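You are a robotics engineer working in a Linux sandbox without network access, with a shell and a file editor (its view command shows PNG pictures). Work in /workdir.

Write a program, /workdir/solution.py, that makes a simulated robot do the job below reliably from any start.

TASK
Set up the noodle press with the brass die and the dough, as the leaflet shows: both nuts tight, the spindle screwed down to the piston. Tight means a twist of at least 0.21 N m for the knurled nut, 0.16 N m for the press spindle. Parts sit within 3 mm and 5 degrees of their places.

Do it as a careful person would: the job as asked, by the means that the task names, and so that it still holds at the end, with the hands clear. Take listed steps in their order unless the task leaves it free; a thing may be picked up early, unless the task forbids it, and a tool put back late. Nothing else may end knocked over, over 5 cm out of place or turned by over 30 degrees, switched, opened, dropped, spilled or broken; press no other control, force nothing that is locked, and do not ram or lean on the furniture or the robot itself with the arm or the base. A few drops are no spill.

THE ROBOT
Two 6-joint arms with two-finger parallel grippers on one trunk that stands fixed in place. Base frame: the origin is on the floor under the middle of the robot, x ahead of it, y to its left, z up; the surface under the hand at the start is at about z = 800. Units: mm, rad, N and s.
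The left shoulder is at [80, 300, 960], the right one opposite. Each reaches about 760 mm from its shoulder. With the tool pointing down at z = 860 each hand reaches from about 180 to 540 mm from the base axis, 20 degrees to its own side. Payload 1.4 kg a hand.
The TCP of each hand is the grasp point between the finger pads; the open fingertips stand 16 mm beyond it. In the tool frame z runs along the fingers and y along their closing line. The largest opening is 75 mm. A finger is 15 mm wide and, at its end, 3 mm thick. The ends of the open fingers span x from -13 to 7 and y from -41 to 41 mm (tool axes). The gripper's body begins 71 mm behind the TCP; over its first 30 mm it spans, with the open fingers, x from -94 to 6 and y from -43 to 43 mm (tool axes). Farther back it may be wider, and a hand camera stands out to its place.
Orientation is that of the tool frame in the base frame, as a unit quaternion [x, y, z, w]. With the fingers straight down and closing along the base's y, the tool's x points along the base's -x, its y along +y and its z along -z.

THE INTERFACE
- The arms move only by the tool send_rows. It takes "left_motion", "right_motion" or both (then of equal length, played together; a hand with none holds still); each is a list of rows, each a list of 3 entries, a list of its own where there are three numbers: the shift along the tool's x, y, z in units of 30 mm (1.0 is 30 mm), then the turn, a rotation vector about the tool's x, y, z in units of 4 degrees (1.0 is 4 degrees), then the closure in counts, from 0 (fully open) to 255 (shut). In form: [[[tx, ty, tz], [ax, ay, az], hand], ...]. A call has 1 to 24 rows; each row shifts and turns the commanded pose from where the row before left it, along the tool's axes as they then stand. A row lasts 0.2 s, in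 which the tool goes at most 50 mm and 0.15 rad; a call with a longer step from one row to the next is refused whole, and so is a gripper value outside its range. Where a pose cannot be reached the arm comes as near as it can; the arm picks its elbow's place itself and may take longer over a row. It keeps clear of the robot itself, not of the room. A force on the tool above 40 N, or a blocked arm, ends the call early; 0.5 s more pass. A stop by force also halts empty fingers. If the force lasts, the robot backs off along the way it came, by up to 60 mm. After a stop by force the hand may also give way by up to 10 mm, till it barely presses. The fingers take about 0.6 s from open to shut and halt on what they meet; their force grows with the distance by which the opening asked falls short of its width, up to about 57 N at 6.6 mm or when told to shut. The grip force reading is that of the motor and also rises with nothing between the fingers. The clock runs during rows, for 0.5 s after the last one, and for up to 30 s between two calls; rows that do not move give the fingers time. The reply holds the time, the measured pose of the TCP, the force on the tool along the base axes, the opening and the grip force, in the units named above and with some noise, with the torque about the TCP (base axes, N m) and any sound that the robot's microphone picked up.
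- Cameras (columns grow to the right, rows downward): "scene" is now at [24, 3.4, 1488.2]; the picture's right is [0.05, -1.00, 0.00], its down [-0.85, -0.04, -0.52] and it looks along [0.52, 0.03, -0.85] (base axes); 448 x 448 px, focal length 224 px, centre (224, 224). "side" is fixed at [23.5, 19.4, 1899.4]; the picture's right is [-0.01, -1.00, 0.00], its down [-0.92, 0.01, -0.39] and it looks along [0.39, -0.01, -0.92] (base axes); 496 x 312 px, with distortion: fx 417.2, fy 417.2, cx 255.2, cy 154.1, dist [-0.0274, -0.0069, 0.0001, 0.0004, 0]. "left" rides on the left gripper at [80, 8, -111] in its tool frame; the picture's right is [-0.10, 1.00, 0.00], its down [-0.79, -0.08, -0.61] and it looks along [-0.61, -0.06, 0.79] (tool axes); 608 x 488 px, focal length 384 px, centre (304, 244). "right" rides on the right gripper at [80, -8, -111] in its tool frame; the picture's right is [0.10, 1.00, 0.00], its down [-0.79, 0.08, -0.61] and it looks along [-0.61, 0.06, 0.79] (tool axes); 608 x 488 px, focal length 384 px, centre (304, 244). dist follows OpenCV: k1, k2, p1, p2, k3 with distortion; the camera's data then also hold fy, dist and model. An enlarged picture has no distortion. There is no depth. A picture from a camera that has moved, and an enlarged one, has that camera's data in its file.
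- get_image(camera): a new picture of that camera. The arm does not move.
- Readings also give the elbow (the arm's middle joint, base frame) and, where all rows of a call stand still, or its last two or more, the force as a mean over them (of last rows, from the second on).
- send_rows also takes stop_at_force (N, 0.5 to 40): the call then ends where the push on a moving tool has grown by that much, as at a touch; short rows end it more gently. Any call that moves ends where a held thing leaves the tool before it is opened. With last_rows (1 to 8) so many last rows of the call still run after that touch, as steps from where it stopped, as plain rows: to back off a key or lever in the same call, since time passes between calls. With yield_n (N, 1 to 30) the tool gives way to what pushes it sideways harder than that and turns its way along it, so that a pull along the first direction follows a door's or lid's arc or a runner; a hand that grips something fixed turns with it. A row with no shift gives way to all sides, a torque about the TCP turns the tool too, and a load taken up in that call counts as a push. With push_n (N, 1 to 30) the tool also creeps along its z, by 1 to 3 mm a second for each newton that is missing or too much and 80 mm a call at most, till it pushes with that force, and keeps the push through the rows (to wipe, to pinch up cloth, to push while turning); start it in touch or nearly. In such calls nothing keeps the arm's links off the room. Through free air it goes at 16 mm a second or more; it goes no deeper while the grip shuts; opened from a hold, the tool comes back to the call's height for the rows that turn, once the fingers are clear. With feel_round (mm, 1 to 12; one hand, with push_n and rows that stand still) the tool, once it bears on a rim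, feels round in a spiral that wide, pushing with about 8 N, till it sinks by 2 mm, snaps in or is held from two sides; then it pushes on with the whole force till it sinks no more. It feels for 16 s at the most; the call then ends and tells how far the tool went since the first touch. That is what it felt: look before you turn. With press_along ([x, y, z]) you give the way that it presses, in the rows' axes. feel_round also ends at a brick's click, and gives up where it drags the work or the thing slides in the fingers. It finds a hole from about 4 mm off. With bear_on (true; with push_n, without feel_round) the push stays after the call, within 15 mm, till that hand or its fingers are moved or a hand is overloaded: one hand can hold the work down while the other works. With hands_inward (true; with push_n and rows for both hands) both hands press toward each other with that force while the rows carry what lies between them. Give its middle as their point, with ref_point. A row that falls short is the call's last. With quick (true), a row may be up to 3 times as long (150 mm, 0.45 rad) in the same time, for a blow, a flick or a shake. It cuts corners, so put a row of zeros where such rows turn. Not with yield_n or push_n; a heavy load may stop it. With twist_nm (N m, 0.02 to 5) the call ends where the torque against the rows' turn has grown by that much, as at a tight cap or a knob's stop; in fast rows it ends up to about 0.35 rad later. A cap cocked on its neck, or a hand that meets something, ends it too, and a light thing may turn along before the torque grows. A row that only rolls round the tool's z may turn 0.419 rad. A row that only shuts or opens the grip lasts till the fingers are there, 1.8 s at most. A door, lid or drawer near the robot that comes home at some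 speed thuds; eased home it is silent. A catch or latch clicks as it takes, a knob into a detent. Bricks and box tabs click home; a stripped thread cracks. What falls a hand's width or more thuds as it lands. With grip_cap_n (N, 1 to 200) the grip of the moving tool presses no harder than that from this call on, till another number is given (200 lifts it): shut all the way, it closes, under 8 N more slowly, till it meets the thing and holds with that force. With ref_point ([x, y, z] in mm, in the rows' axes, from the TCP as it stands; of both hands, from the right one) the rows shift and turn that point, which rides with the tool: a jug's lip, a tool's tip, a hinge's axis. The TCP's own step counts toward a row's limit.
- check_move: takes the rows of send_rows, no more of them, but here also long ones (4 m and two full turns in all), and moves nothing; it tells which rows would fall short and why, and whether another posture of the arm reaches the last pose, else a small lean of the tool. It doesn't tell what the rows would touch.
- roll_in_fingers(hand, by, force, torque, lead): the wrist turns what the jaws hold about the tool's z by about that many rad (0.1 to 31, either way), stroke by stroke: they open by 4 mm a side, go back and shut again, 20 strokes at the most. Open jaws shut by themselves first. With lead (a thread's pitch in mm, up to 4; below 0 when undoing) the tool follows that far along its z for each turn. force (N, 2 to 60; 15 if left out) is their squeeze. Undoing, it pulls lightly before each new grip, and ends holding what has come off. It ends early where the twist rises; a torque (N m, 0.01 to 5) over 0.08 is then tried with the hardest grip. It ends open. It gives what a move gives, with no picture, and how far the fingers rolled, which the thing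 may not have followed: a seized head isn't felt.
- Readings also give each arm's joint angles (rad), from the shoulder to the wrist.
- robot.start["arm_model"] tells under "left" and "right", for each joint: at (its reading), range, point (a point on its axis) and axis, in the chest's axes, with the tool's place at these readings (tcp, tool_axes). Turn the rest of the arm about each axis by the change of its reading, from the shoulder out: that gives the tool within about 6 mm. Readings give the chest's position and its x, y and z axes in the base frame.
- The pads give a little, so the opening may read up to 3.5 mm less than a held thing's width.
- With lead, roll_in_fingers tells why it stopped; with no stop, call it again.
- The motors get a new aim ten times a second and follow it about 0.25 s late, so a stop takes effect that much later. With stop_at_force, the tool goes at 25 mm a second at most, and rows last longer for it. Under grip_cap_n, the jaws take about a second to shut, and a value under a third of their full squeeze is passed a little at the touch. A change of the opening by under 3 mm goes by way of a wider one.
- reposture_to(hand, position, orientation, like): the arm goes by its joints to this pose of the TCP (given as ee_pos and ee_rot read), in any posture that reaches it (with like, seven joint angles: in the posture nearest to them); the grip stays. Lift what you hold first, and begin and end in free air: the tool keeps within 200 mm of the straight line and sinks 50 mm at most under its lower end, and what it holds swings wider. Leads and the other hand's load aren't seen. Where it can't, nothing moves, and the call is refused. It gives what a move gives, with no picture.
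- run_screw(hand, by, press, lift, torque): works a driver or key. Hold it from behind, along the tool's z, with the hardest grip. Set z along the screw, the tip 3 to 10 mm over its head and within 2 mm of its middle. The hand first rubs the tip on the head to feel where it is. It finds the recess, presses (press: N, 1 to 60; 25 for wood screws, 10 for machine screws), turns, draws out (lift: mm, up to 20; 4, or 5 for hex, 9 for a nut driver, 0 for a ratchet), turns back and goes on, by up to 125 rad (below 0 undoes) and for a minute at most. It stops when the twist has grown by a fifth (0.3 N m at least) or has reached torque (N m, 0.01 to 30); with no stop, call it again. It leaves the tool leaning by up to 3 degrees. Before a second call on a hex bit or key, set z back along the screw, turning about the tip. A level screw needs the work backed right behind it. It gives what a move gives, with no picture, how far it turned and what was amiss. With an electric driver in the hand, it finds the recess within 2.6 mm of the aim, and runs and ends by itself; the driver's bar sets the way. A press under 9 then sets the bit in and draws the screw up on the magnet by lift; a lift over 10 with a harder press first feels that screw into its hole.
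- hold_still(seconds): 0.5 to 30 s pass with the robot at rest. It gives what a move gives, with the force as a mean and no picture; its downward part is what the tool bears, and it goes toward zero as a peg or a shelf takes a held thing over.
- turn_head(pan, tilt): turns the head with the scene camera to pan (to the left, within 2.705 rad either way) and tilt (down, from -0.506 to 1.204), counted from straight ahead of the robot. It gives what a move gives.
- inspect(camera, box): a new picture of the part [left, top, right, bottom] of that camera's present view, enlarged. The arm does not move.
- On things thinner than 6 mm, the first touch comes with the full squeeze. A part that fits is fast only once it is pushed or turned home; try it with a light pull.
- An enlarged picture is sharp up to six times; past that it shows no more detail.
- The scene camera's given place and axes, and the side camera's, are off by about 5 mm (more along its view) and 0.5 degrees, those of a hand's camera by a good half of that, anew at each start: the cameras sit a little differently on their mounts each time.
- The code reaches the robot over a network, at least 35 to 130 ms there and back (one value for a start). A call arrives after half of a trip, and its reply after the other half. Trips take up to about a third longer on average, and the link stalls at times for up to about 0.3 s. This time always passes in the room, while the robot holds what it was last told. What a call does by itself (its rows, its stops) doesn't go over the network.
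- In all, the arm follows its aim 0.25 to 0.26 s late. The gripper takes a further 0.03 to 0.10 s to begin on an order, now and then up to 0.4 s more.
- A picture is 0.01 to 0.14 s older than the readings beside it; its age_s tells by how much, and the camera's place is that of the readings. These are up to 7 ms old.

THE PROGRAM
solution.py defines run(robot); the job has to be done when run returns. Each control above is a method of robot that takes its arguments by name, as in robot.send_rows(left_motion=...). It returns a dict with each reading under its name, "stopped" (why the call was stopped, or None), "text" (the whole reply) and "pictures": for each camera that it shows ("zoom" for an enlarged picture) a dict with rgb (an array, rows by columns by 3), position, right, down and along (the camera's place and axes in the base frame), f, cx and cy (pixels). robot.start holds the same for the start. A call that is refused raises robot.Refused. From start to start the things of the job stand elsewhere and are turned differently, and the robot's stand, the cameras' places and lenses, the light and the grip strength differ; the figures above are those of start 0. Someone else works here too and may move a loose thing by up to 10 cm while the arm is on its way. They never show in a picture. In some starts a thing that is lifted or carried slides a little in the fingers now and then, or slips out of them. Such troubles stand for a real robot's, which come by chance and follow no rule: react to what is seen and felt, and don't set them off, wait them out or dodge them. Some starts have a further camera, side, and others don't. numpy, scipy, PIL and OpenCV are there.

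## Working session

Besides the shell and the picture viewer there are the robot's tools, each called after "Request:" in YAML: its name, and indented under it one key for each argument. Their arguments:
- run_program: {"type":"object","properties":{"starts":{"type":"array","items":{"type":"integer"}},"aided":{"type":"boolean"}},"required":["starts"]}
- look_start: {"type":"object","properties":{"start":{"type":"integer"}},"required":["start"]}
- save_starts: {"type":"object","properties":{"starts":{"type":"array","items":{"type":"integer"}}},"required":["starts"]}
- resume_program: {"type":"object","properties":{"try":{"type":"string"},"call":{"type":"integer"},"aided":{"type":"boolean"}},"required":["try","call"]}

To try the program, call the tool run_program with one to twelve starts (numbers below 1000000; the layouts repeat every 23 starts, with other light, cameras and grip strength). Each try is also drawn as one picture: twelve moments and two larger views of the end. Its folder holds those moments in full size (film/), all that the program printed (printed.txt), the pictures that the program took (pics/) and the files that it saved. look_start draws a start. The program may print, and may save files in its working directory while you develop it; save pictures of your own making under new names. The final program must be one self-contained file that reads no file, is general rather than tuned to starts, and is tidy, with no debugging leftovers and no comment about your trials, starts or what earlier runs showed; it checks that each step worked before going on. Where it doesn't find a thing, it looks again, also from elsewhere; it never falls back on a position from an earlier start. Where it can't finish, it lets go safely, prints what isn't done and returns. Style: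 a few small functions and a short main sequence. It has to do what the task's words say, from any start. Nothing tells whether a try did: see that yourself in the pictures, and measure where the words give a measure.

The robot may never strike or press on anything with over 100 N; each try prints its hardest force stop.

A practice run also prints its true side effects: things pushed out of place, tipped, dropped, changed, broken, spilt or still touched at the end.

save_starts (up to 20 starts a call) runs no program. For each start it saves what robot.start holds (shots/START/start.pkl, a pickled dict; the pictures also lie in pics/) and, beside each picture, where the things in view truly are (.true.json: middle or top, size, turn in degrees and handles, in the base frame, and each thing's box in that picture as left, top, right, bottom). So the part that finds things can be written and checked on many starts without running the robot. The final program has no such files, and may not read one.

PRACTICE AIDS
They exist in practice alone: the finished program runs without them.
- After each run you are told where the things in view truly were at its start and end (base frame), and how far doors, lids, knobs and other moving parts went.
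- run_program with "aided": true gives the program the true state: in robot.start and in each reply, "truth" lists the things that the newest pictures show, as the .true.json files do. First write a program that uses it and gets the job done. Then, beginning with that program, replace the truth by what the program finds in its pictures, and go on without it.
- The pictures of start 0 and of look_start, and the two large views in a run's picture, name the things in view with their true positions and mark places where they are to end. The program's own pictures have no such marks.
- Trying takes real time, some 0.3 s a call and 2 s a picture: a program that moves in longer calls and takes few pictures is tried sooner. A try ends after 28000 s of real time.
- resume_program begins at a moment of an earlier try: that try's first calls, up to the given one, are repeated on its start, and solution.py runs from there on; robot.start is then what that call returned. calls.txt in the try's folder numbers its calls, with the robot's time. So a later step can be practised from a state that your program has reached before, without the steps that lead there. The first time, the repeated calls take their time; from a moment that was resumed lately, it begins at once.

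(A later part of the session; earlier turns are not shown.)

```bash
cd /workdir; cat src/f_cell.py src/g_find.py src/h_plan.py
```

```text
# ---------------------------------------------------------------- the work cell

SIGHT = np.array([-.36, 0, .93])        # a hand camera's line of sight clear of the fingers
SEEN = .15                              # the share of its edges that a part shows at the least


class Cell:
    """The robot, the things before it, and the ways to see them and to move among them."""

    def __init__(self, robot):
        self.robot, self.belief = robot, Belief()
        self.lenses, self.busy, self.absent = robot.start['pictures'], None, set()
        self.footing = []                   # points where things have stood, so on the table
        self.table = Node(self.belief, None, raised(np.eye(4), TABLE), spread(0, 1.5))
        self.arms = [Arm(robot, self.belief, name) for name in ('left', 'right')]
        self.parts = {name: Part(self.belief, name, name.replace('second ', ''))
                      for name in (*SHAPES, 'second nut')}
        self.parts['trunk'].put(self.table, self.table.pose() @ turned(np.pi / 2), np.zeros(6))
        robot.turn_head(pan=0., tilt=1.)
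        picture = robot.get_image(camera='scene')['pictures']['scene']
        self.head = Node(self.belief, None, camera_pose(picture), spread(4, 6, .5, .5))
        self.head.cast = colour_cast(picture['rgb'])

    def known(self, but=()):
        return [part for part in self.parts.values() if part.known and part not in but]

    def view(self, arm=None, points=None):
        """A picture from a hand or the head, enlarged to hold the points if any are given."""
        name, camera = (arm.name, arm.camera) if arm else ('scene', self.head)
        if points is None:
            picture = self.robot.get_image(camera=name)['pictures'][name]
            camera.cast = .7 * camera.cast + .3 * colour_cast(picture['rgb'])
        else:
            lens, seen = self.lenses[name], apply(inv(camera.pose()), points)
            size = np.array(lens['rgb'].shape[1::-1])
            pixels = size / 2 + lens['f'] * seen[:, :2] / np.maximum(seen[:, 2:], 1)
            half = size / 2 * np.clip(((np.ptp(pixels, axis=0) + 16) / size).max(), 1 / 6, 1)
            middle = np.clip((pixels.min(0) + pixels.max(0)) / 2, half, size - half)
            box = np.r_[np.ceil(middle - half), middle + half].astype(int).tolist()
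            picture = self.robot.inspect(camera=name, box=box)['pictures']['zoom']
        if arm:
            arm.locate(camera_pose(picture) @ inv(arm.mount))
        return View(picture, camera)

    def mosaic(self):
        """A sharp picture of the work area, put together from close-ups by the head."""
        lens = self.lenses['scene']
        size = np.array(lens['rgb'].shape[1::-1])
        seen = apply(inv(self.head.pose()), [(x, y, TABLE) for x in (170, 760) for y in (-530, 530)])
        pixels = np.clip(size / 2 + lens['f'] * seen[:, :2] / seen[:, 2:], 0, size)
        side = size // 5
        count = np.ceil(np.ptp(pixels, axis=0) / side).clip(1, 5).astype(int)
        first = np.clip((pixels.min(0) + pixels.max(0) - count * side) / 2, 0, size - count * side).astype(int)
        corners = [[first + side * (i, j) for i in range(count[0])] for j in range(count[1])]
        tiles = [[self.robot.inspect(camera='scene', box=np.r_[c, c + side].tolist())['pictures']['zoom']
                  for c in row] for row in corners]
        rgb = np.vstack([np.hstack([tile['rgb'] for tile in row]) for row in tiles])
        return View(dict(tiles[0][0], rgb=rgb), self.head)

    def match(self, view, parts, need=.2, stray=np.zeros(6)):
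        return fit(view, list(dict.fromkeys(parts)), self.known(but=parts) + self.arms, need, stray)

    def look(self, arm, *parts, stray=np.zeros(6)):
        """Corrects the belief by a hand's picture of these parts; tells whether the first was there."""
        return self.match(self.view(arm), parts, stray=stray) >= SEEN

    def press(self):
        """The stand and what is on it."""
        stand = self.parts['stand']
        return [part for part in self.parts.values() if stand in (part, part.parent)]

    def gaps(self, points, ignore=()):
        """How far each point is from the nearest thing."""
        gaps = np.full(points.shape[:-1], 85.)
        bodies = [(part, part.pose()) for part in self.known(but=ignore)]
        for part, pose in bodies + [(arm, arm.parked) for arm in self.arms if arm not in ignore]:
            local, corners = apply(inv(pose), points), part.corners()
            near = ((local > corners.min(0) - 100) & (local < corners.max(0) + 100)).all(-1)
            for solid in part.solids if near.any() else ():
                margin = 45 * (part in self.arms)           # the robot keeps its arms apart
                gaps[near] = np.minimum(gaps[near], solid.distance(local[near]) - margin)
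        return gaps

    def clearance(self, arm, q, opening, ignore=(), load=True):
        """For each set of readings, the least gap between the arm with its load and the rest."""
        tool, joints, _ = arm.chain(arm.true(q))
        balls = hand_balls(opening, arm.side)
        if arm.held and load:
            corners = apply(arm.held.value, arm.held.corners())
            balls = np.r_[balls, np.c_[corners, np.ones(len(corners))]]
        links = [joints[:, 4], joints[:, 3]] + [joints[:, 3] + k * (joints[:, 2] - joints[:, 3])
                                                for k in (.25, .5)]
        points = np.concatenate([apply(tool, balls[:, :3]), np.stack(links, 1)], 1)
        if not load:                                # at work the fingers may be just above things
            points[:, :32, 2] += np.tile([10, 8, 5, 2, 0, 0, 0, 0], 4)
        gaps = np.minimum(self.gaps(points, (arm, arm.held, *ignore)), points[..., 2] - self.table.pose()[2, 3])
        return (gaps - np.r_[balls[:, 3], np.full(len(links), 45)]).min(1)

    def vantage(self, arm, middle, distance, like=None, ignore=()):
        """Readings, near to `like`, from which the hand's camera has a free view of a point."""
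        turns = [leaning(azimuth, lean) for lean in LEANS[:-2] for azimuth in AZIMUTHS]
        tools = np.array([frame(middle - R @ (distance * SIGHT + arm.mount[:3, 3]), R) for R in turns])
        q, room = arm.angles(tools)
        if room.max() <= 0:
            raise Failed(f'the {arm.name} hand cannot reach')
        q, eyes = q[room > 0], apply(tools[room > 0], arm.mount[None, :3, 3])
        sight = self.gaps(middle + np.linspace(.1, .9, 17)[:, None] * (eyes - middle), (arm, arm.held, *ignore))
        cost = norm(q - (arm.q if like is None else like)) + (12 - sight.min(1)).clip(0) / 15 \
            + (30 - self.clearance(arm, q, arm.opening)).clip(0) / 8
        return q[cost.argmin()]

    def route(self, arm, goal):
        """The best of some ways over and round things to these readings."""
        best = np.inf, None
        for rise, fall, fold in np.ndindex(5, 5, 3):
            up = np.eye(6)[1] * -.15
            stations = np.array([arm.q, arm.q + rise * up, goal + fall * up, goal])
            stations[1:3, 1:3] += fold * np.array([-.2, .2])
            path = np.vstack([np.linspace(a, b, n, endpoint=False) for a, b, n in
                              zip(stations, stations[1:], (5, 16, 5))] + [goal])
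            steps = norm(np.diff(arm.chain(path)[0][:, :3, 3], axis=0))
            if steps.sum() > best[0] or ((path < arm.range[:, 0]) | (path > arm.range[:, 1])).any():
                continue
            gaps = self.clearance(arm, path, arm.opening)
            cost = steps.sum() + steps @ (35 - np.minimum(gaps[1:], gaps[:-1])).clip(0) ** 2 / 30
            if cost < best[0] and gaps.min() >= min(3, gaps[0] - 1, gaps[-1] - 1):
                best = cost, path
        if best[1] is None:
            raise Failed(f'the {arm.name} hand finds no free way')
        return best[1][1:]

    def travel(self, arm, goal, speed=40.):
        path, arm.adrift = self.route(arm, goal), True
        stopped = arm.sweep(path, speed)
        if stopped == 'out of reach':
            arm.sweep(self.route(arm, goal), speed)
        elif stopped:
            raise Failed(f'the {arm.name} hand was stopped on its way')

    def park(self, arm):
        """Takes an arm aside, to where its camera watches the press."""
        q = PARKED + np.random.default_rng(0).uniform(-1, 1, (6000, 6)) * (.2, .2, .3, .25, .5, .3)
        cost, tools = norm(q - PARKED) / 8, arm.chain(arm.true(q))[0]
        if self.parts['stand'].known:
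            seen = apply(inv(tools), [apply(self.parts['stand'].pose(), 170 * UP)])[:, 0]
            sight = seen - arm.mount[:3, 3]
            cost += norm(sight / norm(sight)[:, None] - (-.28, 0, .96)) - norm(seen).clip(max=350) / 1500
        if norm(q[cost.argmin()] - arm.q) > .25:
            self.travel(arm, q[cost.argmin()])
        arm.parked = arm.pose()
        if self.busy is arm:
            self.busy = None

    def watch(self, arm, part, place, stray=np.zeros(6)):
        """Corrects the belief by a close-up, from a hand or the head, of a part and its place."""
        points = np.r_[apply(part.pose(), part.corners()), [place]]
        points = np.r_[points + 18, points - 18]
        return self.match(self.view(arm, points), [part, *self.press()], stray=stray) >= SEEN

    def use(self, arm):
        """Clears the other arm away; an arm's first job is to look at the stand, to learn its errors."""
        other, stand = self.arms[arm is self.arms[0]], self.parts['stand']
        if self.busy is not arm:
            self.park(other)
            self.look(other, *self.press())
        self.busy = arm
        if not arm.checked:
            dx, dy, _ = stand.pose()[:3, 3] - arm.points[0]
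            like = frame(stand.pose()[:3, 3] + 250 * UP, leaning(np.arctan2(dy, dx), 35 * DEG))
            like = arm.solve(like @ frame(-200 * UP))[0][0]
            self.travel(arm, self.vantage(arm, stand.middle(), 380, like, self.press()))
            if not self.look(arm, *self.press()):
                raise Failed('the stand is not where it was')
            arm.checked = True


# ---------------------------------------------------------------- finding things

FOUND = .3                              # the share of its edges that shows that a thing is there
SEARCH_ORDER = ('stand', 'leaflet', 'block', 'spindle', 'yoke', 'die', 'board', 'piston', 'nut', 'second nut',
                'barrel', 'spare die', 'dough')


def ground(cell, points, thing):
    """The points set down on the table, or on the flat thing that a thing would stand on there."""
    points = points * (1, 1, 0) + cell.table.pose()[:3, 3]
    heights = np.zeros(len(points))
    for part in cell.known():
        if part.kind in ('stand', 'block', 'board') and thing.kind in GRIPS:
            over = part.solids[0].distance(apply(inv(part.pose()), points + 4 * UP)) < -3
            heights[over] = part.solids[0].corners[:, 2].max()
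    return points + heights[:, None] * UP


def candidates(cell, view, part, rests):
    """Poses on the table at which a part's edges find support in a view, the best first."""
    body, large = part.solids[0], part.kind == 'leaflet'
    steps = np.arange(-60, 60, 8 if large else 3)
    spots = np.array([(x, y, 0) for x in (np.arange(590, 951, 120) if large else np.arange(230, 711, 120))
                      for y in range(-480, 481, 120)])[:, None] + [(x, y, 0.) for x in steps for y in steps]
    colour = cv2.dilate(view.colours[body.colour], np.ones((7, 7)))
    part.parent, found = None, []
    for patch in [ground(cell, patch, part) for patch in spots]:
        anchor = patch.mean(0)
        patch = patch[cell.gaps(patch + 9 * UP, [cell.parts['block']] * (part.kind == 'spindle')) > 4]
        for rest in rests if len(patch) else ():
            pixels = view.project(patch + apply(rest, body.corners).mean(0))
            likely = patch[view.contains(pixels, 12) & (view.sample(colour, pixels[None])[0] > .4)]
            if len(likely):
                model = Part(Belief(), part.name, part.kind)
                model.value = frame(anchor) @ rest
                edges = Edges(view, [model], most=70)
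                if len(edges.point) >= 16:
                    support = view.support(edges, view.project(edges.point + (likely - anchor)[:, None]), 1.8)
                    for _ in range(1 if len(rests) > 1 else 4):
                        best = likely[support.argmax()]
                        found.append((support.max(), frame(best) @ rest))
                        support[norm(likely - best) < 15] = 0
    return [pose for _, pose in sorted(found, key=lambda item: -item[0])]


def suppose(cell, part, pose):
    """Takes a part to rest near this pose."""
    sigma = spread(3, 0, 2 * (part.kind == 'spindle'), 4 * (part.kind in RESTS))
    part.put(cell.table, pose, sigma if tilt(pose) < 1 else np.array([3, .5, 3, 0, 6 * DEG, 0]))


def close_up(view, part):
    return view.cut(apply(part.pose(), part.corners()))


def plausible(cell, view, part):
    """From 0 to 1: a thing stands out by its colour, is neither inside nor wholly behind another,
    and was not missed there."""
    body, block = part.solids[0], cell.parts['block']
    weight = .7 ** sum(norm(part.middle() - spot) < 20 for spot in part.missed)
    if part.kind == 'spindle' and tilt(part.pose()) < 1:                    # it stands only in its block
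        if block.known and norm((part.pose() - block.pose())[:2, 3]) < 12:
            return 1.
        weight *= .65
    core = body.corners - body.corners.mean(0)
    points = apply(part.pose(), body.corners - np.array([1, .6, .2, -.6])[:, None, None] * core)
    if cell.gaps(points[:3], [part]).min() < -3:
        return 0.
    pixels = view.project(points[1:])
    pixels[2] += 14 * view.f / 1000 * np.sign(pixels[2] - pixels[1])
    colour = view.sample(view.colours[body.colour], pixels)
    contrast = 1 if body.colour == 'any' else colour[:2].mean() - colour[2].mean()
    view.tries.append(contrast)
    shown, whole = (len(Edges(view, [part], others).point) for others in (cell.known(but=[part]), []))
    return weight * ramp(contrast, -.1, .35) * ramp(shown / (whole + 1), .1, .7)


def search(cell, view, part, rests):
    """Looks for a part all over the table. Returns the best match's share of edges and its pose."""
    best, tried, others = (0., frame()), [], cell.known(but=[part]) + cell.arms
    for pose in candidates(cell, view.half if view.f > 700 else view, part, rests)[:600]:
        if len(tried) == 30 or (len(tried) > 2 and best[0] > .5):
            break
        if all(norm(pose[:3, 3] - other) > 12 for other in tried):
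            suppose(cell, part, pose)
            if plausible(cell, view, part) > .3:
                tried.append(pose[:3, 3])
                part.loosen(spread(3, 0) * (tilt(pose) < 1))
                _, share, change, _ = align(close_up(view, part), [part], others, cell.belief.root())
                if share > best[0]:
                    part.value = part.changed(part.value, change[part.slots])
                    best = max(best, (share * plausible(cell, view, part), part.pose()), key=lambda item: item[0])
    return best


def locate(cell, view, part):
    """Finds a part in a view: where it was, else upright anywhere, else toppled."""
    before = part.value
    if part.known:
        part.loosen(spread(.5, 0, 0, .3) * (tilt(part.pose()) < 1))
        if cell.match(close_up(view, part), [part], max(FOUND, .7 * part.share)):
            return True
    share, pose = search(cell, view, part, RESTS.get(part.kind, [frame()]))
    if part.kind in TOPPLED and share < .5:
        other = search(cell, view, part, TOPPLED[part.kind])
        share, pose = other if other[0] > share * (1.4 if share > FOUND else 1) else (share, pose)
    if part.kind == 'stand' and before[:3, 0] @ pose[:3, 0] < 0:     # keep its ends apart
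        pose = pose @ turned(np.pi)
    suppose(cell, part, pose)
    part.share = share
    if share < FOUND or not cell.match(close_up(view, part), [part]):
        part.parent = None
    else:
        cell.footing += list(apply(part.pose(), part.corners()[::5] / 5)[:, :2])
    return part.known


def survey(cell):
    """With both arms aside, finds all that is on the table."""
    for arm in cell.arms:
        cell.park(arm)
    view = cell.mosaic()
    for name in SEARCH_ORDER:
        part = cell.parts[name]
        if part.parent in (None, cell.table) and part.kind not in cell.absent:
            if not locate(cell, cell.view() if name == 'leaflet' else view, part) and part.kind not in SEATS:
                cell.absent.add(part.kind)
    cell.absent.discard('stand')
    if not cell.parts['stand'].known:
        raise Failed('the stand cannot be found')


def look_around(cell, part):
    """Looks for a part with the hands' cameras, which see what is hidden from the head."""
    stand = cell.parts['stand'].pose()[:3, 3]
    for arm in cell.arms:
        cell.use(arm)
        for point in (stand * (1.25, 1.25, 1), np.array([380, 330 * arm.side, TABLE])):
            cell.travel(arm, cell.vantage(arm, point, 340))
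            if locate(cell, cell.view(arm), part):
                return
    raise Failed(f'the {part.name} cannot be found')


# ---------------------------------------------------------------- choosing hand and grasp

LEANS = np.array([10, 20, 28, 35, 41, 46, 52, 60, 68, 100, 125]) * DEG    # the last for what has toppled
AZIMUTHS = np.arange(36) * 10 * DEG
RELEASE = 12                            # by so much the fingers open to let go of a part

Move = namedtuple('Move', 'merit arm hold goal')


def grasp(part, azimuth, lean):
    """The tool's pose in the frame of a part."""
    R, beyond = leaning(azimuth, lean), 7 * (lean - 32 * DEG)
    return frame([beyond * np.cos(azimuth), beyond * np.sin(azimuth), part.grip[0]] - R @ TIP, R)


def rate(cell, arm, part, pose, gap, headroom):
    """For each lean and azimuth, how well the hand holds the part at a pose; 0 if it cannot.
    The fingers need `gap` more than the part's width, and the hand `headroom` above."""
    tools = pose @ np.array([grasp(part, a, lean) for lean in LEANS for a in AZIMUTHS])
    merit = np.zeros(len(tools))
    outward = (tools[:, :2, 3] - arm.points[0, :2]) * tools[:, :2, 2]
    wanted = outward.sum(1) > -.3 * norm(outward) if tilt(pose) < 1 else abs(tools[:, 2, 1]) < .1
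    tried = np.flatnonzero(wanted & (tools[:, 2, 2] < 0))
    q, room = arm.angles(tools[tried])
    room = np.minimum(room, arm.angles(raised(tools[tried], headroom))[1] + .1)
    tried, q, room = tried[room > .04], q[room > .04], room[room > .04]
    if len(tried):
        ignore = [part] + [cell.parts['barrel']] * (part.kind == 'piston')
        height, width, _ = part.grip
        opening = min(width + gap, 75)
        clear = cell.clearance(arm, q, opening, ignore, load=False)
        reach = tools[tried, :3, 3] - arm.points[0] - 40 * UP      # lowered by the shoulder, the hand drifts
        drift = reach[:, 2] * (reach[:, :2] * tools[tried, :2, 1]).sum(1) / norm(reach[:, :2]) ** 2
        drift *= (part.corners()[:, 2].max() - height) / (opening - width)
        merit[tried] = np.minimum(room / .3, 1) ** .5 * np.clip(clear / 13, 0, 1) / (1 + (3 * drift) ** 4)
    for hand, way in part.grasps:                           # a grasp that came to nothing counts less
        merit *= 1 - .4 * (hand is arm) * (tools[:, :3, 2] @ way > .95)
    return merit.reshape(len(LEANS), len(AZIMUTHS)) * (1 - .4 * ramp(-arm.side * pose[1, 3], 120, 320))


def stroke_merit(merit, steps):
    """For each lean and azimuth, the least merit in a clockwise stroke of so many steps."""
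    return np.min([np.roll(merit, k, 1) for k in range(steps + 1)], 0)


def plan_strokes(cell, part):
    """The best way to turn a part on its thread: the arm, its lean, its first and last azimuth."""
    best = 0, None
    for arm in cell.arms:
        merit = rate(cell, arm, part, frame(part.pose()[:3, 3]), 19, 25)
        for steps in (9,) if part.kind == 'spindle' else range(3, 13):
            score = stroke_merit(merit, steps) * np.cos(LEANS / 2)[:, None] * (steps + (arm is cell.busy))
            lean, first = np.unravel_index(score.argmax(), score.shape)
            if score.max() > best[0]:
                best = score.max(), (arm, LEANS[lean], AZIMUTHS[first], AZIMUTHS[first] - AZIMUTHS[steps])
    if not best[1]:
        raise Failed(f'no hand can turn the {part.name}')
    return best[1]


def pair(part, takes, gives, goal, seated):
    """The best move with one grasp, given each arm's merits at both ends. The goal is turned to suit it."""
    steps, best = np.arange(len(AZIMUTHS)), Move(0, None, None, None)
    allowed = np.ones((len(steps), len(steps)))
    if part.kind == 'yoke':                                 # best crosswise, with both studs in view
        allowed *= ((steps[:, None] - steps) % 18 == 0) * (1 - .5 * seated * (1 - abs(np.sin(AZIMUTHS))))
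    if part.kind == 'spindle':
        allowed *= (steps[:, None] % 9 == 0) * (1 - .3 * (steps[:, None] % 18 == 0))
    for (arm, take), give in zip(takes.items(), gives.values()):
        if part.kind in THREADS and seated:
            give = np.max([stroke_merit(give, count) * (count / 4) ** .5 for count in (2, 3, 4)], 0)
            give *= np.cos(LEANS.clip(max=1.2))[:, None] ** .5
        merit = take[:, :, None] * give[:, None] * allowed * np.cos(LEANS / 2)[:, None, None]
        lean, a, b = np.unravel_index(merit.argmax(), merit.shape)
        if merit.max() > best.merit:
            best = Move(merit.max(), arm, grasp(part, AZIMUTHS[a], LEANS[lean]),
                        goal @ turned(AZIMUTHS[b] - AZIMUTHS[a]))
    return best


def free_spots(cell, part):
    """Some places on the table with room for a part, apart from one another."""
    spots = np.array([(x, y, cell.table.pose()[2, 3]) for x in range(260, 581, 20) for y in range(-280, 281, 20)])
    room = cell.gaps(spots + 5 * UP, [part]) - norm(part.corners()[:, :2]).max().clip(max=45) \
        - norm(spots[:, :2] - (380, 0)) / 30
    room *= Delaunay(cell.footing).find_simplex(spots[:, :2]) >= 0
    found = []
    while room.max() > 0 and len(found) < 8:
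        found.append(spots[room.argmax()])
        room[norm(spots - found[-1]) < 80] = 0
    return found


def relay_poses(cell, part):
    """Poses on the table where a part could be set down to be gripped anew."""
    if tilt(part.pose()) > 1:
        rests = headings(0, 360, 90, TOPPLED[part.kind][0])
    else:
        rests = headings(0, 180 * (part.kind != 'spindle'), 45 if part.kind == 'yoke' else 180)
    poses = [frame(spot) @ rest for spot in free_spots(cell, part) for rest in rests]
    return [pose for pose in poses if cell.gaps(apply(pose, part.corners()), [part]).min() > 15]


def plan_moves(cell, part, goal):
    """One move that takes a part to its goal or, where that is awkward, two by way of the table."""
    def merits(pose, gap=30, headroom=40):
        return {arm: rate(cell, arm, part, pose, gap, headroom) for arm in cell.arms}

    def worth(moves):
        return min(move.merit for move in moves) * .6 ** len(moves)

    takes, gives = merits(part.pose()), merits(goal, RELEASE, 25)
    best = [pair(part, takes, gives, goal, True)]
    for pose in relay_poses(cell, part) if best[0].merit < .35 else ():
        there = merits(pose)
        best = max(best, [pair(part, takes, there, pose, False), pair(part, there, gives, goal, True)], key=worth)
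    return best
```

```bash
cd /workdir; cat src/i_skills.py src/j_screw.py src/k_job.py
```

```text
# ---------------------------------------------------------------- taking and placing

SLIDE = spread(4, 4, 6, 3)              # how far a part may slide in the fingers
SCREW = spread(.3, 1.5, .3, 6)          # and how far it may be off on its thread


class Seat:
    """A part's place on the stand."""

    def __init__(self, stand, kind, x=0.):
        self.stand, self.spot = stand, frame((x, 0, 0))
        self.touch, self.release, self.rest = SEATS[kind]

    def pose(self, height):
        return raised(self.stand.pose() @ self.spot, height)

    def level(self, part):
        return part.pose()[2, 3] - self.stand.pose()[2, 3]


def readings(arm, tool):
    q, room = arm.angles(tool)
    if room[0] < -.1:
        raise Failed(f'the {arm.name} hand cannot reach')
    return q[0]


def open_round(arm, part, gap):
    arm.grip(min(part.grip[1] + gap, 75))


def sight(cell, arm, part, place):
    """Looks at a part and its place on the stand, from the hand and from the side."""
    watchers = [None] * (part.kind == 'spindle') + [cell.arms[arm is cell.arms[0]]]
    stray = SLIDE if arm.held else SCREW
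    seen = [cell.look(arm, part, *cell.press(), stray=stray)]
    if not any(seen + [cell.watch(watcher, part, place, stray) for watcher in watchers]):
        raise Failed(f'the {part.name} or the stand is not where it was')


def observe(cell, arm, part):
    """Looks at a part that is about to be gripped."""
    if part.parent is cell.parts['stand']:
        return sight(cell, arm, part, part.middle())
    upright = tilt(part.pose()) < 1
    part.loosen(spread(1, .2, 0, .5) if upright else np.array([1, .2, 1, 0, DEG, 0]))
    if not cell.look(arm, part, stray=spread(4, 0, 0, 4) if upright else SLIDE):
        part.missed.append(part.middle())
        part.parent = None
        raise Failed(f'the {part.name} is not where it was')


def lower(arm, tool, tolerance=2.):
    """Brings the fingertips to the height that they have in a pose."""
    before, stuck = np.inf, 0
    for attempt in range(6):
        height = (apply(arm.pose(), TIP) - apply(tool, TIP))[2]
        if abs(height) < tolerance * (1 + .1 * attempt):
            break
        stuck = (stuck + 1) * (height > max(6, before - 2))
        if stuck > 1 or arm.rise(-height if height > 0 else 8 - height):
            raise Failed(f'something is in the way of the {arm.name} hand')
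        before = height if height > 0 else np.inf


def approach(cell, arm, part, hold):
    """Brings the open fingers down round a part, looking until they are over it."""
    above = apply(part.pose(), part.corners())[:, 2].max() - apply(part.pose() @ hold, TIP)[2] + 14
    cell.travel(arm, arm.above(readings(arm, part.pose() @ hold), above), 25)
    for down in (False, True):
        for attempt in range(4):
            if down:
                lower(arm, part.pose() @ hold)
            observe(cell, arm, part)
            if arm.offset(part.pose() @ hold, [TIP])[0] < 1.8 + down + .4 * attempt:
                break
            arm.line_up(part.pose() @ hold, [TIP], 1.5)


def take(cell, arm, part, hold):
    """Picks a part up with the given grasp."""
    _, width, force = part.grip
    if part.kind == 'spindle' and abs(hold[0, 1]) < .5:
        width = 16
    lowest = apply(part.pose() @ hold, [TIP, TIP - (9.5, 0, 0)])[:, 2].min() - cell.table.pose()[2, 3]
    hold = inv(part.pose()) @ raised(part.pose() @ hold, max(0, 4.5 - lowest))
    part.grasps.append((arm, (part.pose() @ hold)[:3, 2]))
    cell.use(arm)
    open_round(arm, part, 30)
    cell.travel(arm, cell.vantage(arm, part.middle(), 230, readings(arm, part.pose() @ hold), [part]))
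    observe(cell, arm, part)
    approach(cell, arm, part, hold)
    for opening in (width + 4, 0):                      # a quick close could tip the part over
        arm.grip(opening, force)
    if not -5 < arm.opening - width < 3:
        raise Failed(f'the grip on the {part.name} missed')
    seen = inv(arm.pose()) @ part.pose()
    seen[1, 3] = 0
    part.put(arm, arm.pose() @ seen, spread(1.5, 1, 2, 2 * (part.kind in RESTS)))
    arm.held = part
    arm.glide(raised(arm.pose(), 70 if part.kind == 'spindle' else 30), 10)
    if not cell.look(arm, part, stray=SLIDE) and not cell.look(arm, part, stray=3 * SLIDE):
        raise Failed(f'the {part.name} sits badly in the hand')
    part.grasps.pop()


def set_down(cell, arm, pose):
    """Puts the held part down on the table."""
    part = arm.held
    cell.travel(arm, arm.above(readings(arm, pose @ inv(part.value)), 20), 25)
    cell.look(arm, part, stray=SLIDE)
    arm.glide(raised(pose @ inv(part.value), 12))
    arm.rise(pose[2, 3] - part.pose()[2, 3] - 3, speed=4, free=False)
    open_round(arm, part, 25)
    suppose(cell, part, frame((*part.pose()[:2, 3], pose[2, 3]), pose[:3, :3]))
    arm.held = None
    arm.glide(raised(arm.pose(), 45))


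def put_aside(cell, arm):
    """Sets the held part down wherever there is room for it and the hand: upright, on its side or,
    the piston, tipped so little that it rights itself."""
    part = arm.held
    lean = np.arctan2(-part.value[0, 2], -part.value[2, 2])
    leans = {'spindle': [lean - np.pi / 2], 'piston': [min(lean, np.pi / 4)]}.get(
        part.kind, [lean] + [lean - np.pi / 2] * (part.kind in TOPPLED))
    turns = [leaning(azimuth, lean) @ part.value[:3, :3] for lean in leans for azimuth in AZIMUTHS[::2]]
    poses = np.array([frame(spot - (part.corners() @ R[2]).min() * UP, R)
                      for spot in free_spots(cell, part) for R in turns])
    q, room = arm.angles(poses @ inv(part.value))
    merit = np.min([cell.clearance(arm, q, arm.opening + 25, load=False), 50 * room.clip(max=.25),
                    cell.gaps(apply(poses, part.corners()), [part]).min(1)], 0)
    set_down(cell, arm, poses[(merit + 3 * poses[:, 2, 2]).argmax()])
    part.parent = None


def rescue(cell, part):
    """Takes a part out of an awkward spot, by whatever grasp there is room for."""
    part.grip = SHAFT if part.kind == 'spindle' and tilt(part.pose()) > 1 else part.grip
    try:
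        merit = np.array([rate(cell, arm, part, part.pose(), 30, 40) for arm in cell.arms])
        merit *= (np.cos(LEANS / 2) * (LEANS < 2))[:, None]
        if not merit.any():
            raise Failed(f'no hand can take the {part.name}')
        hand, lean, azimuth = np.unravel_index(merit.argmax(), merit.shape)
        take(cell, cell.arms[hand], part, grasp(part, AZIMUTHS[azimuth], LEANS[lean]))
        put_aside(cell, cell.arms[hand])
    finally:
        part.grip = GRIPS[part.kind]


def hover(cell, arm, part, seat):
    """Brings the held part just over its place."""
    holes = {'yoke': [(-POST, 0, 0), (POST, 0, 0), (0, 16, 0)],
             'spindle': [(0, 0, 0), (0, 0, 20)]}.get(part.kind, [(0, 0, 0)])

    def tool():
        return seat.pose(seat.touch) @ inv(part.value)

    for height in (40, 11) if norm(arm.pose()[:3, 3] - tool()[:3, 3]) > 30 else (11,):
        cell.travel(arm, arm.above(readings(arm, tool()), height), height)
        lower(arm, raised(tool(), height), 5)
        part.loosen(spread(1, 1, 1.5, 1))
        sight(cell, arm, part, seat.pose(seat.touch)[:3, 3])
    for attempt in range(4):
        if arm.offset(tool(), apply(part.value, holes))[0] < .8 + .15 * attempt:
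            break
        arm.line_up(tool(), apply(part.value, holes), .6)
        sight(cell, arm, part, seat.pose(seat.touch)[:3, 3])


def highest(part, seat):
    """The level of the higher side of a part's foot."""
    foot = part.corners()[part.corners()[:, 2] < .1]
    return seat.level(part) + (foot @ part.pose()[2, :3]).max()


def insert(cell, arm, part, seat):
    """Puts the held part into its place and lets go."""
    depth = min(seat.touch - seat.release, 6)
    for _ in range(3):
        hover(cell, arm, part, seat)
        centre = arm.q
        arm.rise(seat.touch - depth - 3 - seat.level(part), speed=4, free=False)
        for radius in (2, 5, 8):
            if seat.level(part) > seat.touch - .6 * depth:
                arm.wiggle(centre, radius)
        part.loosen(spread(.7, .7, 1.5, .5))
        sight(cell, arm, part, seat.pose(seat.touch)[:3, 3])
        if highest(part, seat) < seat.touch - depth / 3:
            break
        arm.rise(20)
    else:
        raise Failed(f'the {part.name} does not go in')
    if seat.level(part) > seat.release + 2:
        arm.rise(seat.release - seat.level(part), speed=6, free=False)
    open_round(arm, part, RELEASE)
    part.put(seat.stand, seat.pose(seat.rest), spread(1, 1, 1, 1))
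    arm.held = None
    arm.rise(35, 12)


# ---------------------------------------------------------------- screwing

STROKE_TWIST = .3                       # ends a stroke, N m
PULL = 20                               # a part that has taken holds the hand when it is sent up so far
MARGIN = .27                            # the twist read must pass the tight one by this: the joints rub


def arc(tool, axis, angle, sink=0., step=7 * DEG):
    """The poses of a tool that swings about an upright axis and sinks meanwhile."""
    shares = np.linspace(0, 1, int(abs(angle) / step) + 2)[1:]
    return [frame(axis - sink * s * UP) @ turned(angle * s) @ frame(-axis) @ tool for s in shares]


def swing(arm, poses, **options):
    """Swings the hand along an arc. Returns why it stopped, if it did, and how far it turned."""
    start = arm.pose()
    stopped = arm.follow(arm.angles(poses, arm.q)[0], **options)
    return stopped, rotvec(arm.pose()[:3, :3] @ start[:3, :3].T)[2]


def note_on_thread(part, seat, level, angle):
    """Notes that a part stands on its thread at this level and heading."""
    pose, spindle = seat.pose(level), part.kind == 'spindle'
    part.put(seat.stand, pose @ turned(angle - heading(pose)), spread(.4, .8, .3 + spindle, 3 * spindle))


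def start_thread(cell, arm, part, seat):
    """Sets the held part on its thread, turns it under light pressure until a pull shows that it
    has taken, and lets go."""
    for attempt in range(4):
        hover(cell, arm, part, seat)
        centre, axis = arm.q, seat.pose(0)[:3, 3]
        arm.rise(seat.touch - 8 - seat.level(part), speed=4, free=False)
        if attempt:
            arm.wiggle(centre, 1.5 * attempt)
        swing(arm, arc(raised(arm.pose(), -5), axis, -30 * DEG, step=3 * DEG), free=False, twist_nm=STROKE_TWIST)
        level = seat.level(part)
        arm.rise(PULL, speed=4, free=False)
        risen = seat.level(part) - level
        part.loosen(spread(.7, 1.5, 1.5, .5))
        sight(cell, arm, part, seat.pose(seat.touch)[:3, 3])
        if risen < PULL / 4 and seat.level(part) < seat.touch + 5 and norm((part.pose()[:3, 3] - axis)[:2]) < 4:
            arm.resync()
            open_round(arm, part, 19)
            note_on_thread(part, seat, seat.level(part), heading(part.pose()))
            arm.held = None
            arm.rise(35, 12)
            return sight(cell, arm, part, part.middle())
        swing(arm, arc(arm.pose(), axis, 35 * DEG, -3, 4 * DEG), free=False, twist_nm=2 * STROKE_TWIST)
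        arm.rise(10, free=False)
    raise Failed(f'the {part.name} does not take on its thread')


def strain(arm, axis, target, span):
    """Turns on in small steps until the twist read about the axis reaches the target.
    Returns the highest twist and how far the hand turned."""
    start, peak = arm.pose(), 0.
    for pose in arc(start, axis, -span, step=1.5 * DEG):
        swing(arm, [pose], free=False)
        peak = max(peak, (arm.torque + np.cross(arm.pose()[:3, 3] - axis, arm.force) / 1000)[2])
        if peak >= target:
            break
    angle = rotvec(arm.pose()[:3, :3] @ start[:3, :3].T)[2]
    arm.resync()
    return peak, angle


def tighten(cell, part, seat):
    """Turns a part down its thread, stroke by stroke, until it is measured to be tight."""
    (pitch, tight), nut = THREADS[part.kind], part.kind == 'nut'
    arm, lean, first, last = plan_strokes(cell, part)

    def azimuth():                      # the spindle's handle is gripped squarely, lengthwise or across
        return first if nut else first + 10 * DEG - (first + 10 * DEG - heading(part.pose())) % (np.pi / 2)

    def tool(angle):
        return frame(seat.pose(seat.level(part))[:3, 3]) @ grasp(part, angle, lean)

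    note_on_thread(part, seat, seat.level(part), heading(part.pose()))
    cell.use(arm)
    open_round(arm, part, 19)
    approach(cell, arm, part, inv(part.pose()) @ tool(azimuth()))
    lefts, stopped, strained = [], None, 0
    window = int(4 * np.pi / (first - last))            # strokes in two turns
    for stroke in range(4 * window + 10):
        start, axis, left = azimuth(), seat.pose(0)[:3, 3], seat.level(part) - seat.rest
        down, peak = left < .5 + pitch / 2, 0.
        lefts.append(left)
        if not down and stroke >= window and lefts[-window - 1] - left < pitch / 2:
            break
        arm.grip(0, part.grip[2])
        if arm.opening < 10:
            raise Failed(f'the grip on the {part.name} missed')
        if stopped or (down and stroke > 3 and lefts[-4] - left < pitch / 10):
            peak, angle = strain(arm, axis, tight + MARGIN, (40 if nut else 12) * DEG)
            stopped, strained = None, strained + down
        else:
            poses = arc(tool(start), axis, last - start, pitch * (start - last) / (2 * np.pi),
                        (3.5 if left < .2 + pitch / 3 else 7) * DEG)
            stopped, angle = swing(arm, poses, free=False, twist_nm=STROKE_TWIST)
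        open_round(arm, part, 19)
        if peak >= tight + MARGIN * (1 if strained < 3 else .6):
            if not down:
                break
            return arm.rise(35, 12)
        note_on_thread(part, seat, seat.level(part) + pitch * angle / (2 * np.pi), heading(part.pose()) + angle)
        for lift in (3, 9):                             # the fingertips may have sunk to the yoke
            now = start + (np.arctan2(*arm.pose()[1::-1, 2]) - start + np.pi) % (2 * np.pi) - np.pi
            if not swing(arm, arc(raised(tool(now), lift), axis, azimuth() - now, lift))[0]:
                break
        sight(cell, arm, part, part.middle())
        lower(arm, tool(azimuth()), 3)
    raise Failed(f'the {part.name} does not go down tight')


# ---------------------------------------------------------------- the job

STEPS = ('die', 'barrel', 'dough', 'piston', 'yoke', 'nut', 'second nut', 'spindle')


def seat_of(cell, part):
    """A part's place; the nuts take the studs as they lie, left and right."""
    stand = cell.parts['stand']
    if part.kind != 'nut':
        return Seat(stand, part.kind)
    other = cell.parts['second nut' if part.name == 'nut' else 'nut']
    if part.parent is stand:
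        side = part.value[0, 3]
    elif other.parent is stand:
        side = -other.value[0, 3]
    else:
        side = stand.pose()[1, 0] * (part.pose()[1, 3] - (other if other.known else stand).pose()[1, 3])
    return Seat(stand, 'nut', np.copysign(POST, side))


def fetch(cell, part):
    """Finds a part and picks it up so that it can go to its seat. Returns the arm and the seat."""
    if not part.known:
        look_around(cell, part)
    seat = seat_of(cell, part)
    moves = plan_moves(cell, part, seat.pose(seat.release))
    if len(moves) > 1:
        take(cell, moves[0].arm, part, moves[0].hold)
        set_down(cell, moves[0].arm, moves[0].goal)
        moves = plan_moves(cell, part, seat.pose(seat.release))
    move = moves[0]
    if not move.merit:
        rescue(cell, part)
    if not move.merit or len(moves) > 1:
        raise Failed(f'the {part.name} lay awkwardly')
    seat.spot = inv(seat.stand.pose()) @ raised(move.goal, -seat.release)
    take(cell, move.arm, part, move.hold)
    return move.arm, seat


def in_place(cell, part):
    """Looks from both sides and from above whether a part is in its seat or on its thread."""
    if part.parent is not cell.parts['stand']:
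        return False
    if part.kind == 'dough':            # let go deep in the barrel; the piston's level will bear it out
        return True
    for arm in cell.arms:
        cell.park(arm)
    seat = seat_of(cell, part)
    part.loosen(SLIDE / 2)
    if not any([cell.watch(arm, part, part.middle(), SLIDE) for arm in (None, *cell.arms)]):
        part.parent = None
        return False
    top = (seat.touch if part.kind in THREADS else seat.rest) + (6 if part.kind == 'piston' else 3)
    return highest(part, seat) < top and norm(part.pose()[:2, 3] - seat.pose(0)[:2, 3]) < 3.5


def install(cell, part):
    """Brings one part to its place, from wherever it is, and screws it tight if it has a thread."""
    if not in_place(cell, part):
        survey(cell)
        arm, seat = fetch(cell, part)
        (start_thread if part.kind in THREADS else insert)(cell, arm, part, seat)
        if part.kind not in THREADS and not in_place(cell, part):
            raise Failed(f'the {part.name} is not seated')
    if part.kind in THREADS:
        tighten(cell, part, seat_of(cell, part))


def clear_hands(cell):
    """Sets down what a hand holds, opens it and takes it aside."""
    for arm in cell.arms:
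        if arm.held:
            arm.rise(25)
            put_aside(cell, arm)
        elif arm is cell.busy:
            arm.grip(min(arm.opening + 30, 75))
            arm.rise(40)
        cell.park(arm)


def persist(cell, step):
    """Tries a step several times; tells whether it was done."""
    for _ in range(6):
        try:
            step()
            return True
        except (Failed, cell.robot.Refused) as trouble:
            print('trouble:', trouble)
            try:
                clear_hands(cell)
            except (Failed, cell.robot.Refused) as more:
                print('trouble:', more)
    return False


def run(robot):
    cell = Cell(robot)
    for arm in cell.arms:
        arm.resync()
        arm.glide(frame((400, 300 * arm.side, 1050), leaning(0, 25 * DEG)), 40)
    for done, name in enumerate(STEPS):
        if not persist(cell, lambda: install(cell, cell.parts[name])):
            print('not done:', ', '.join(STEPS[done:]))
            break
    persist(cell, lambda: clear_hands(cell))
```

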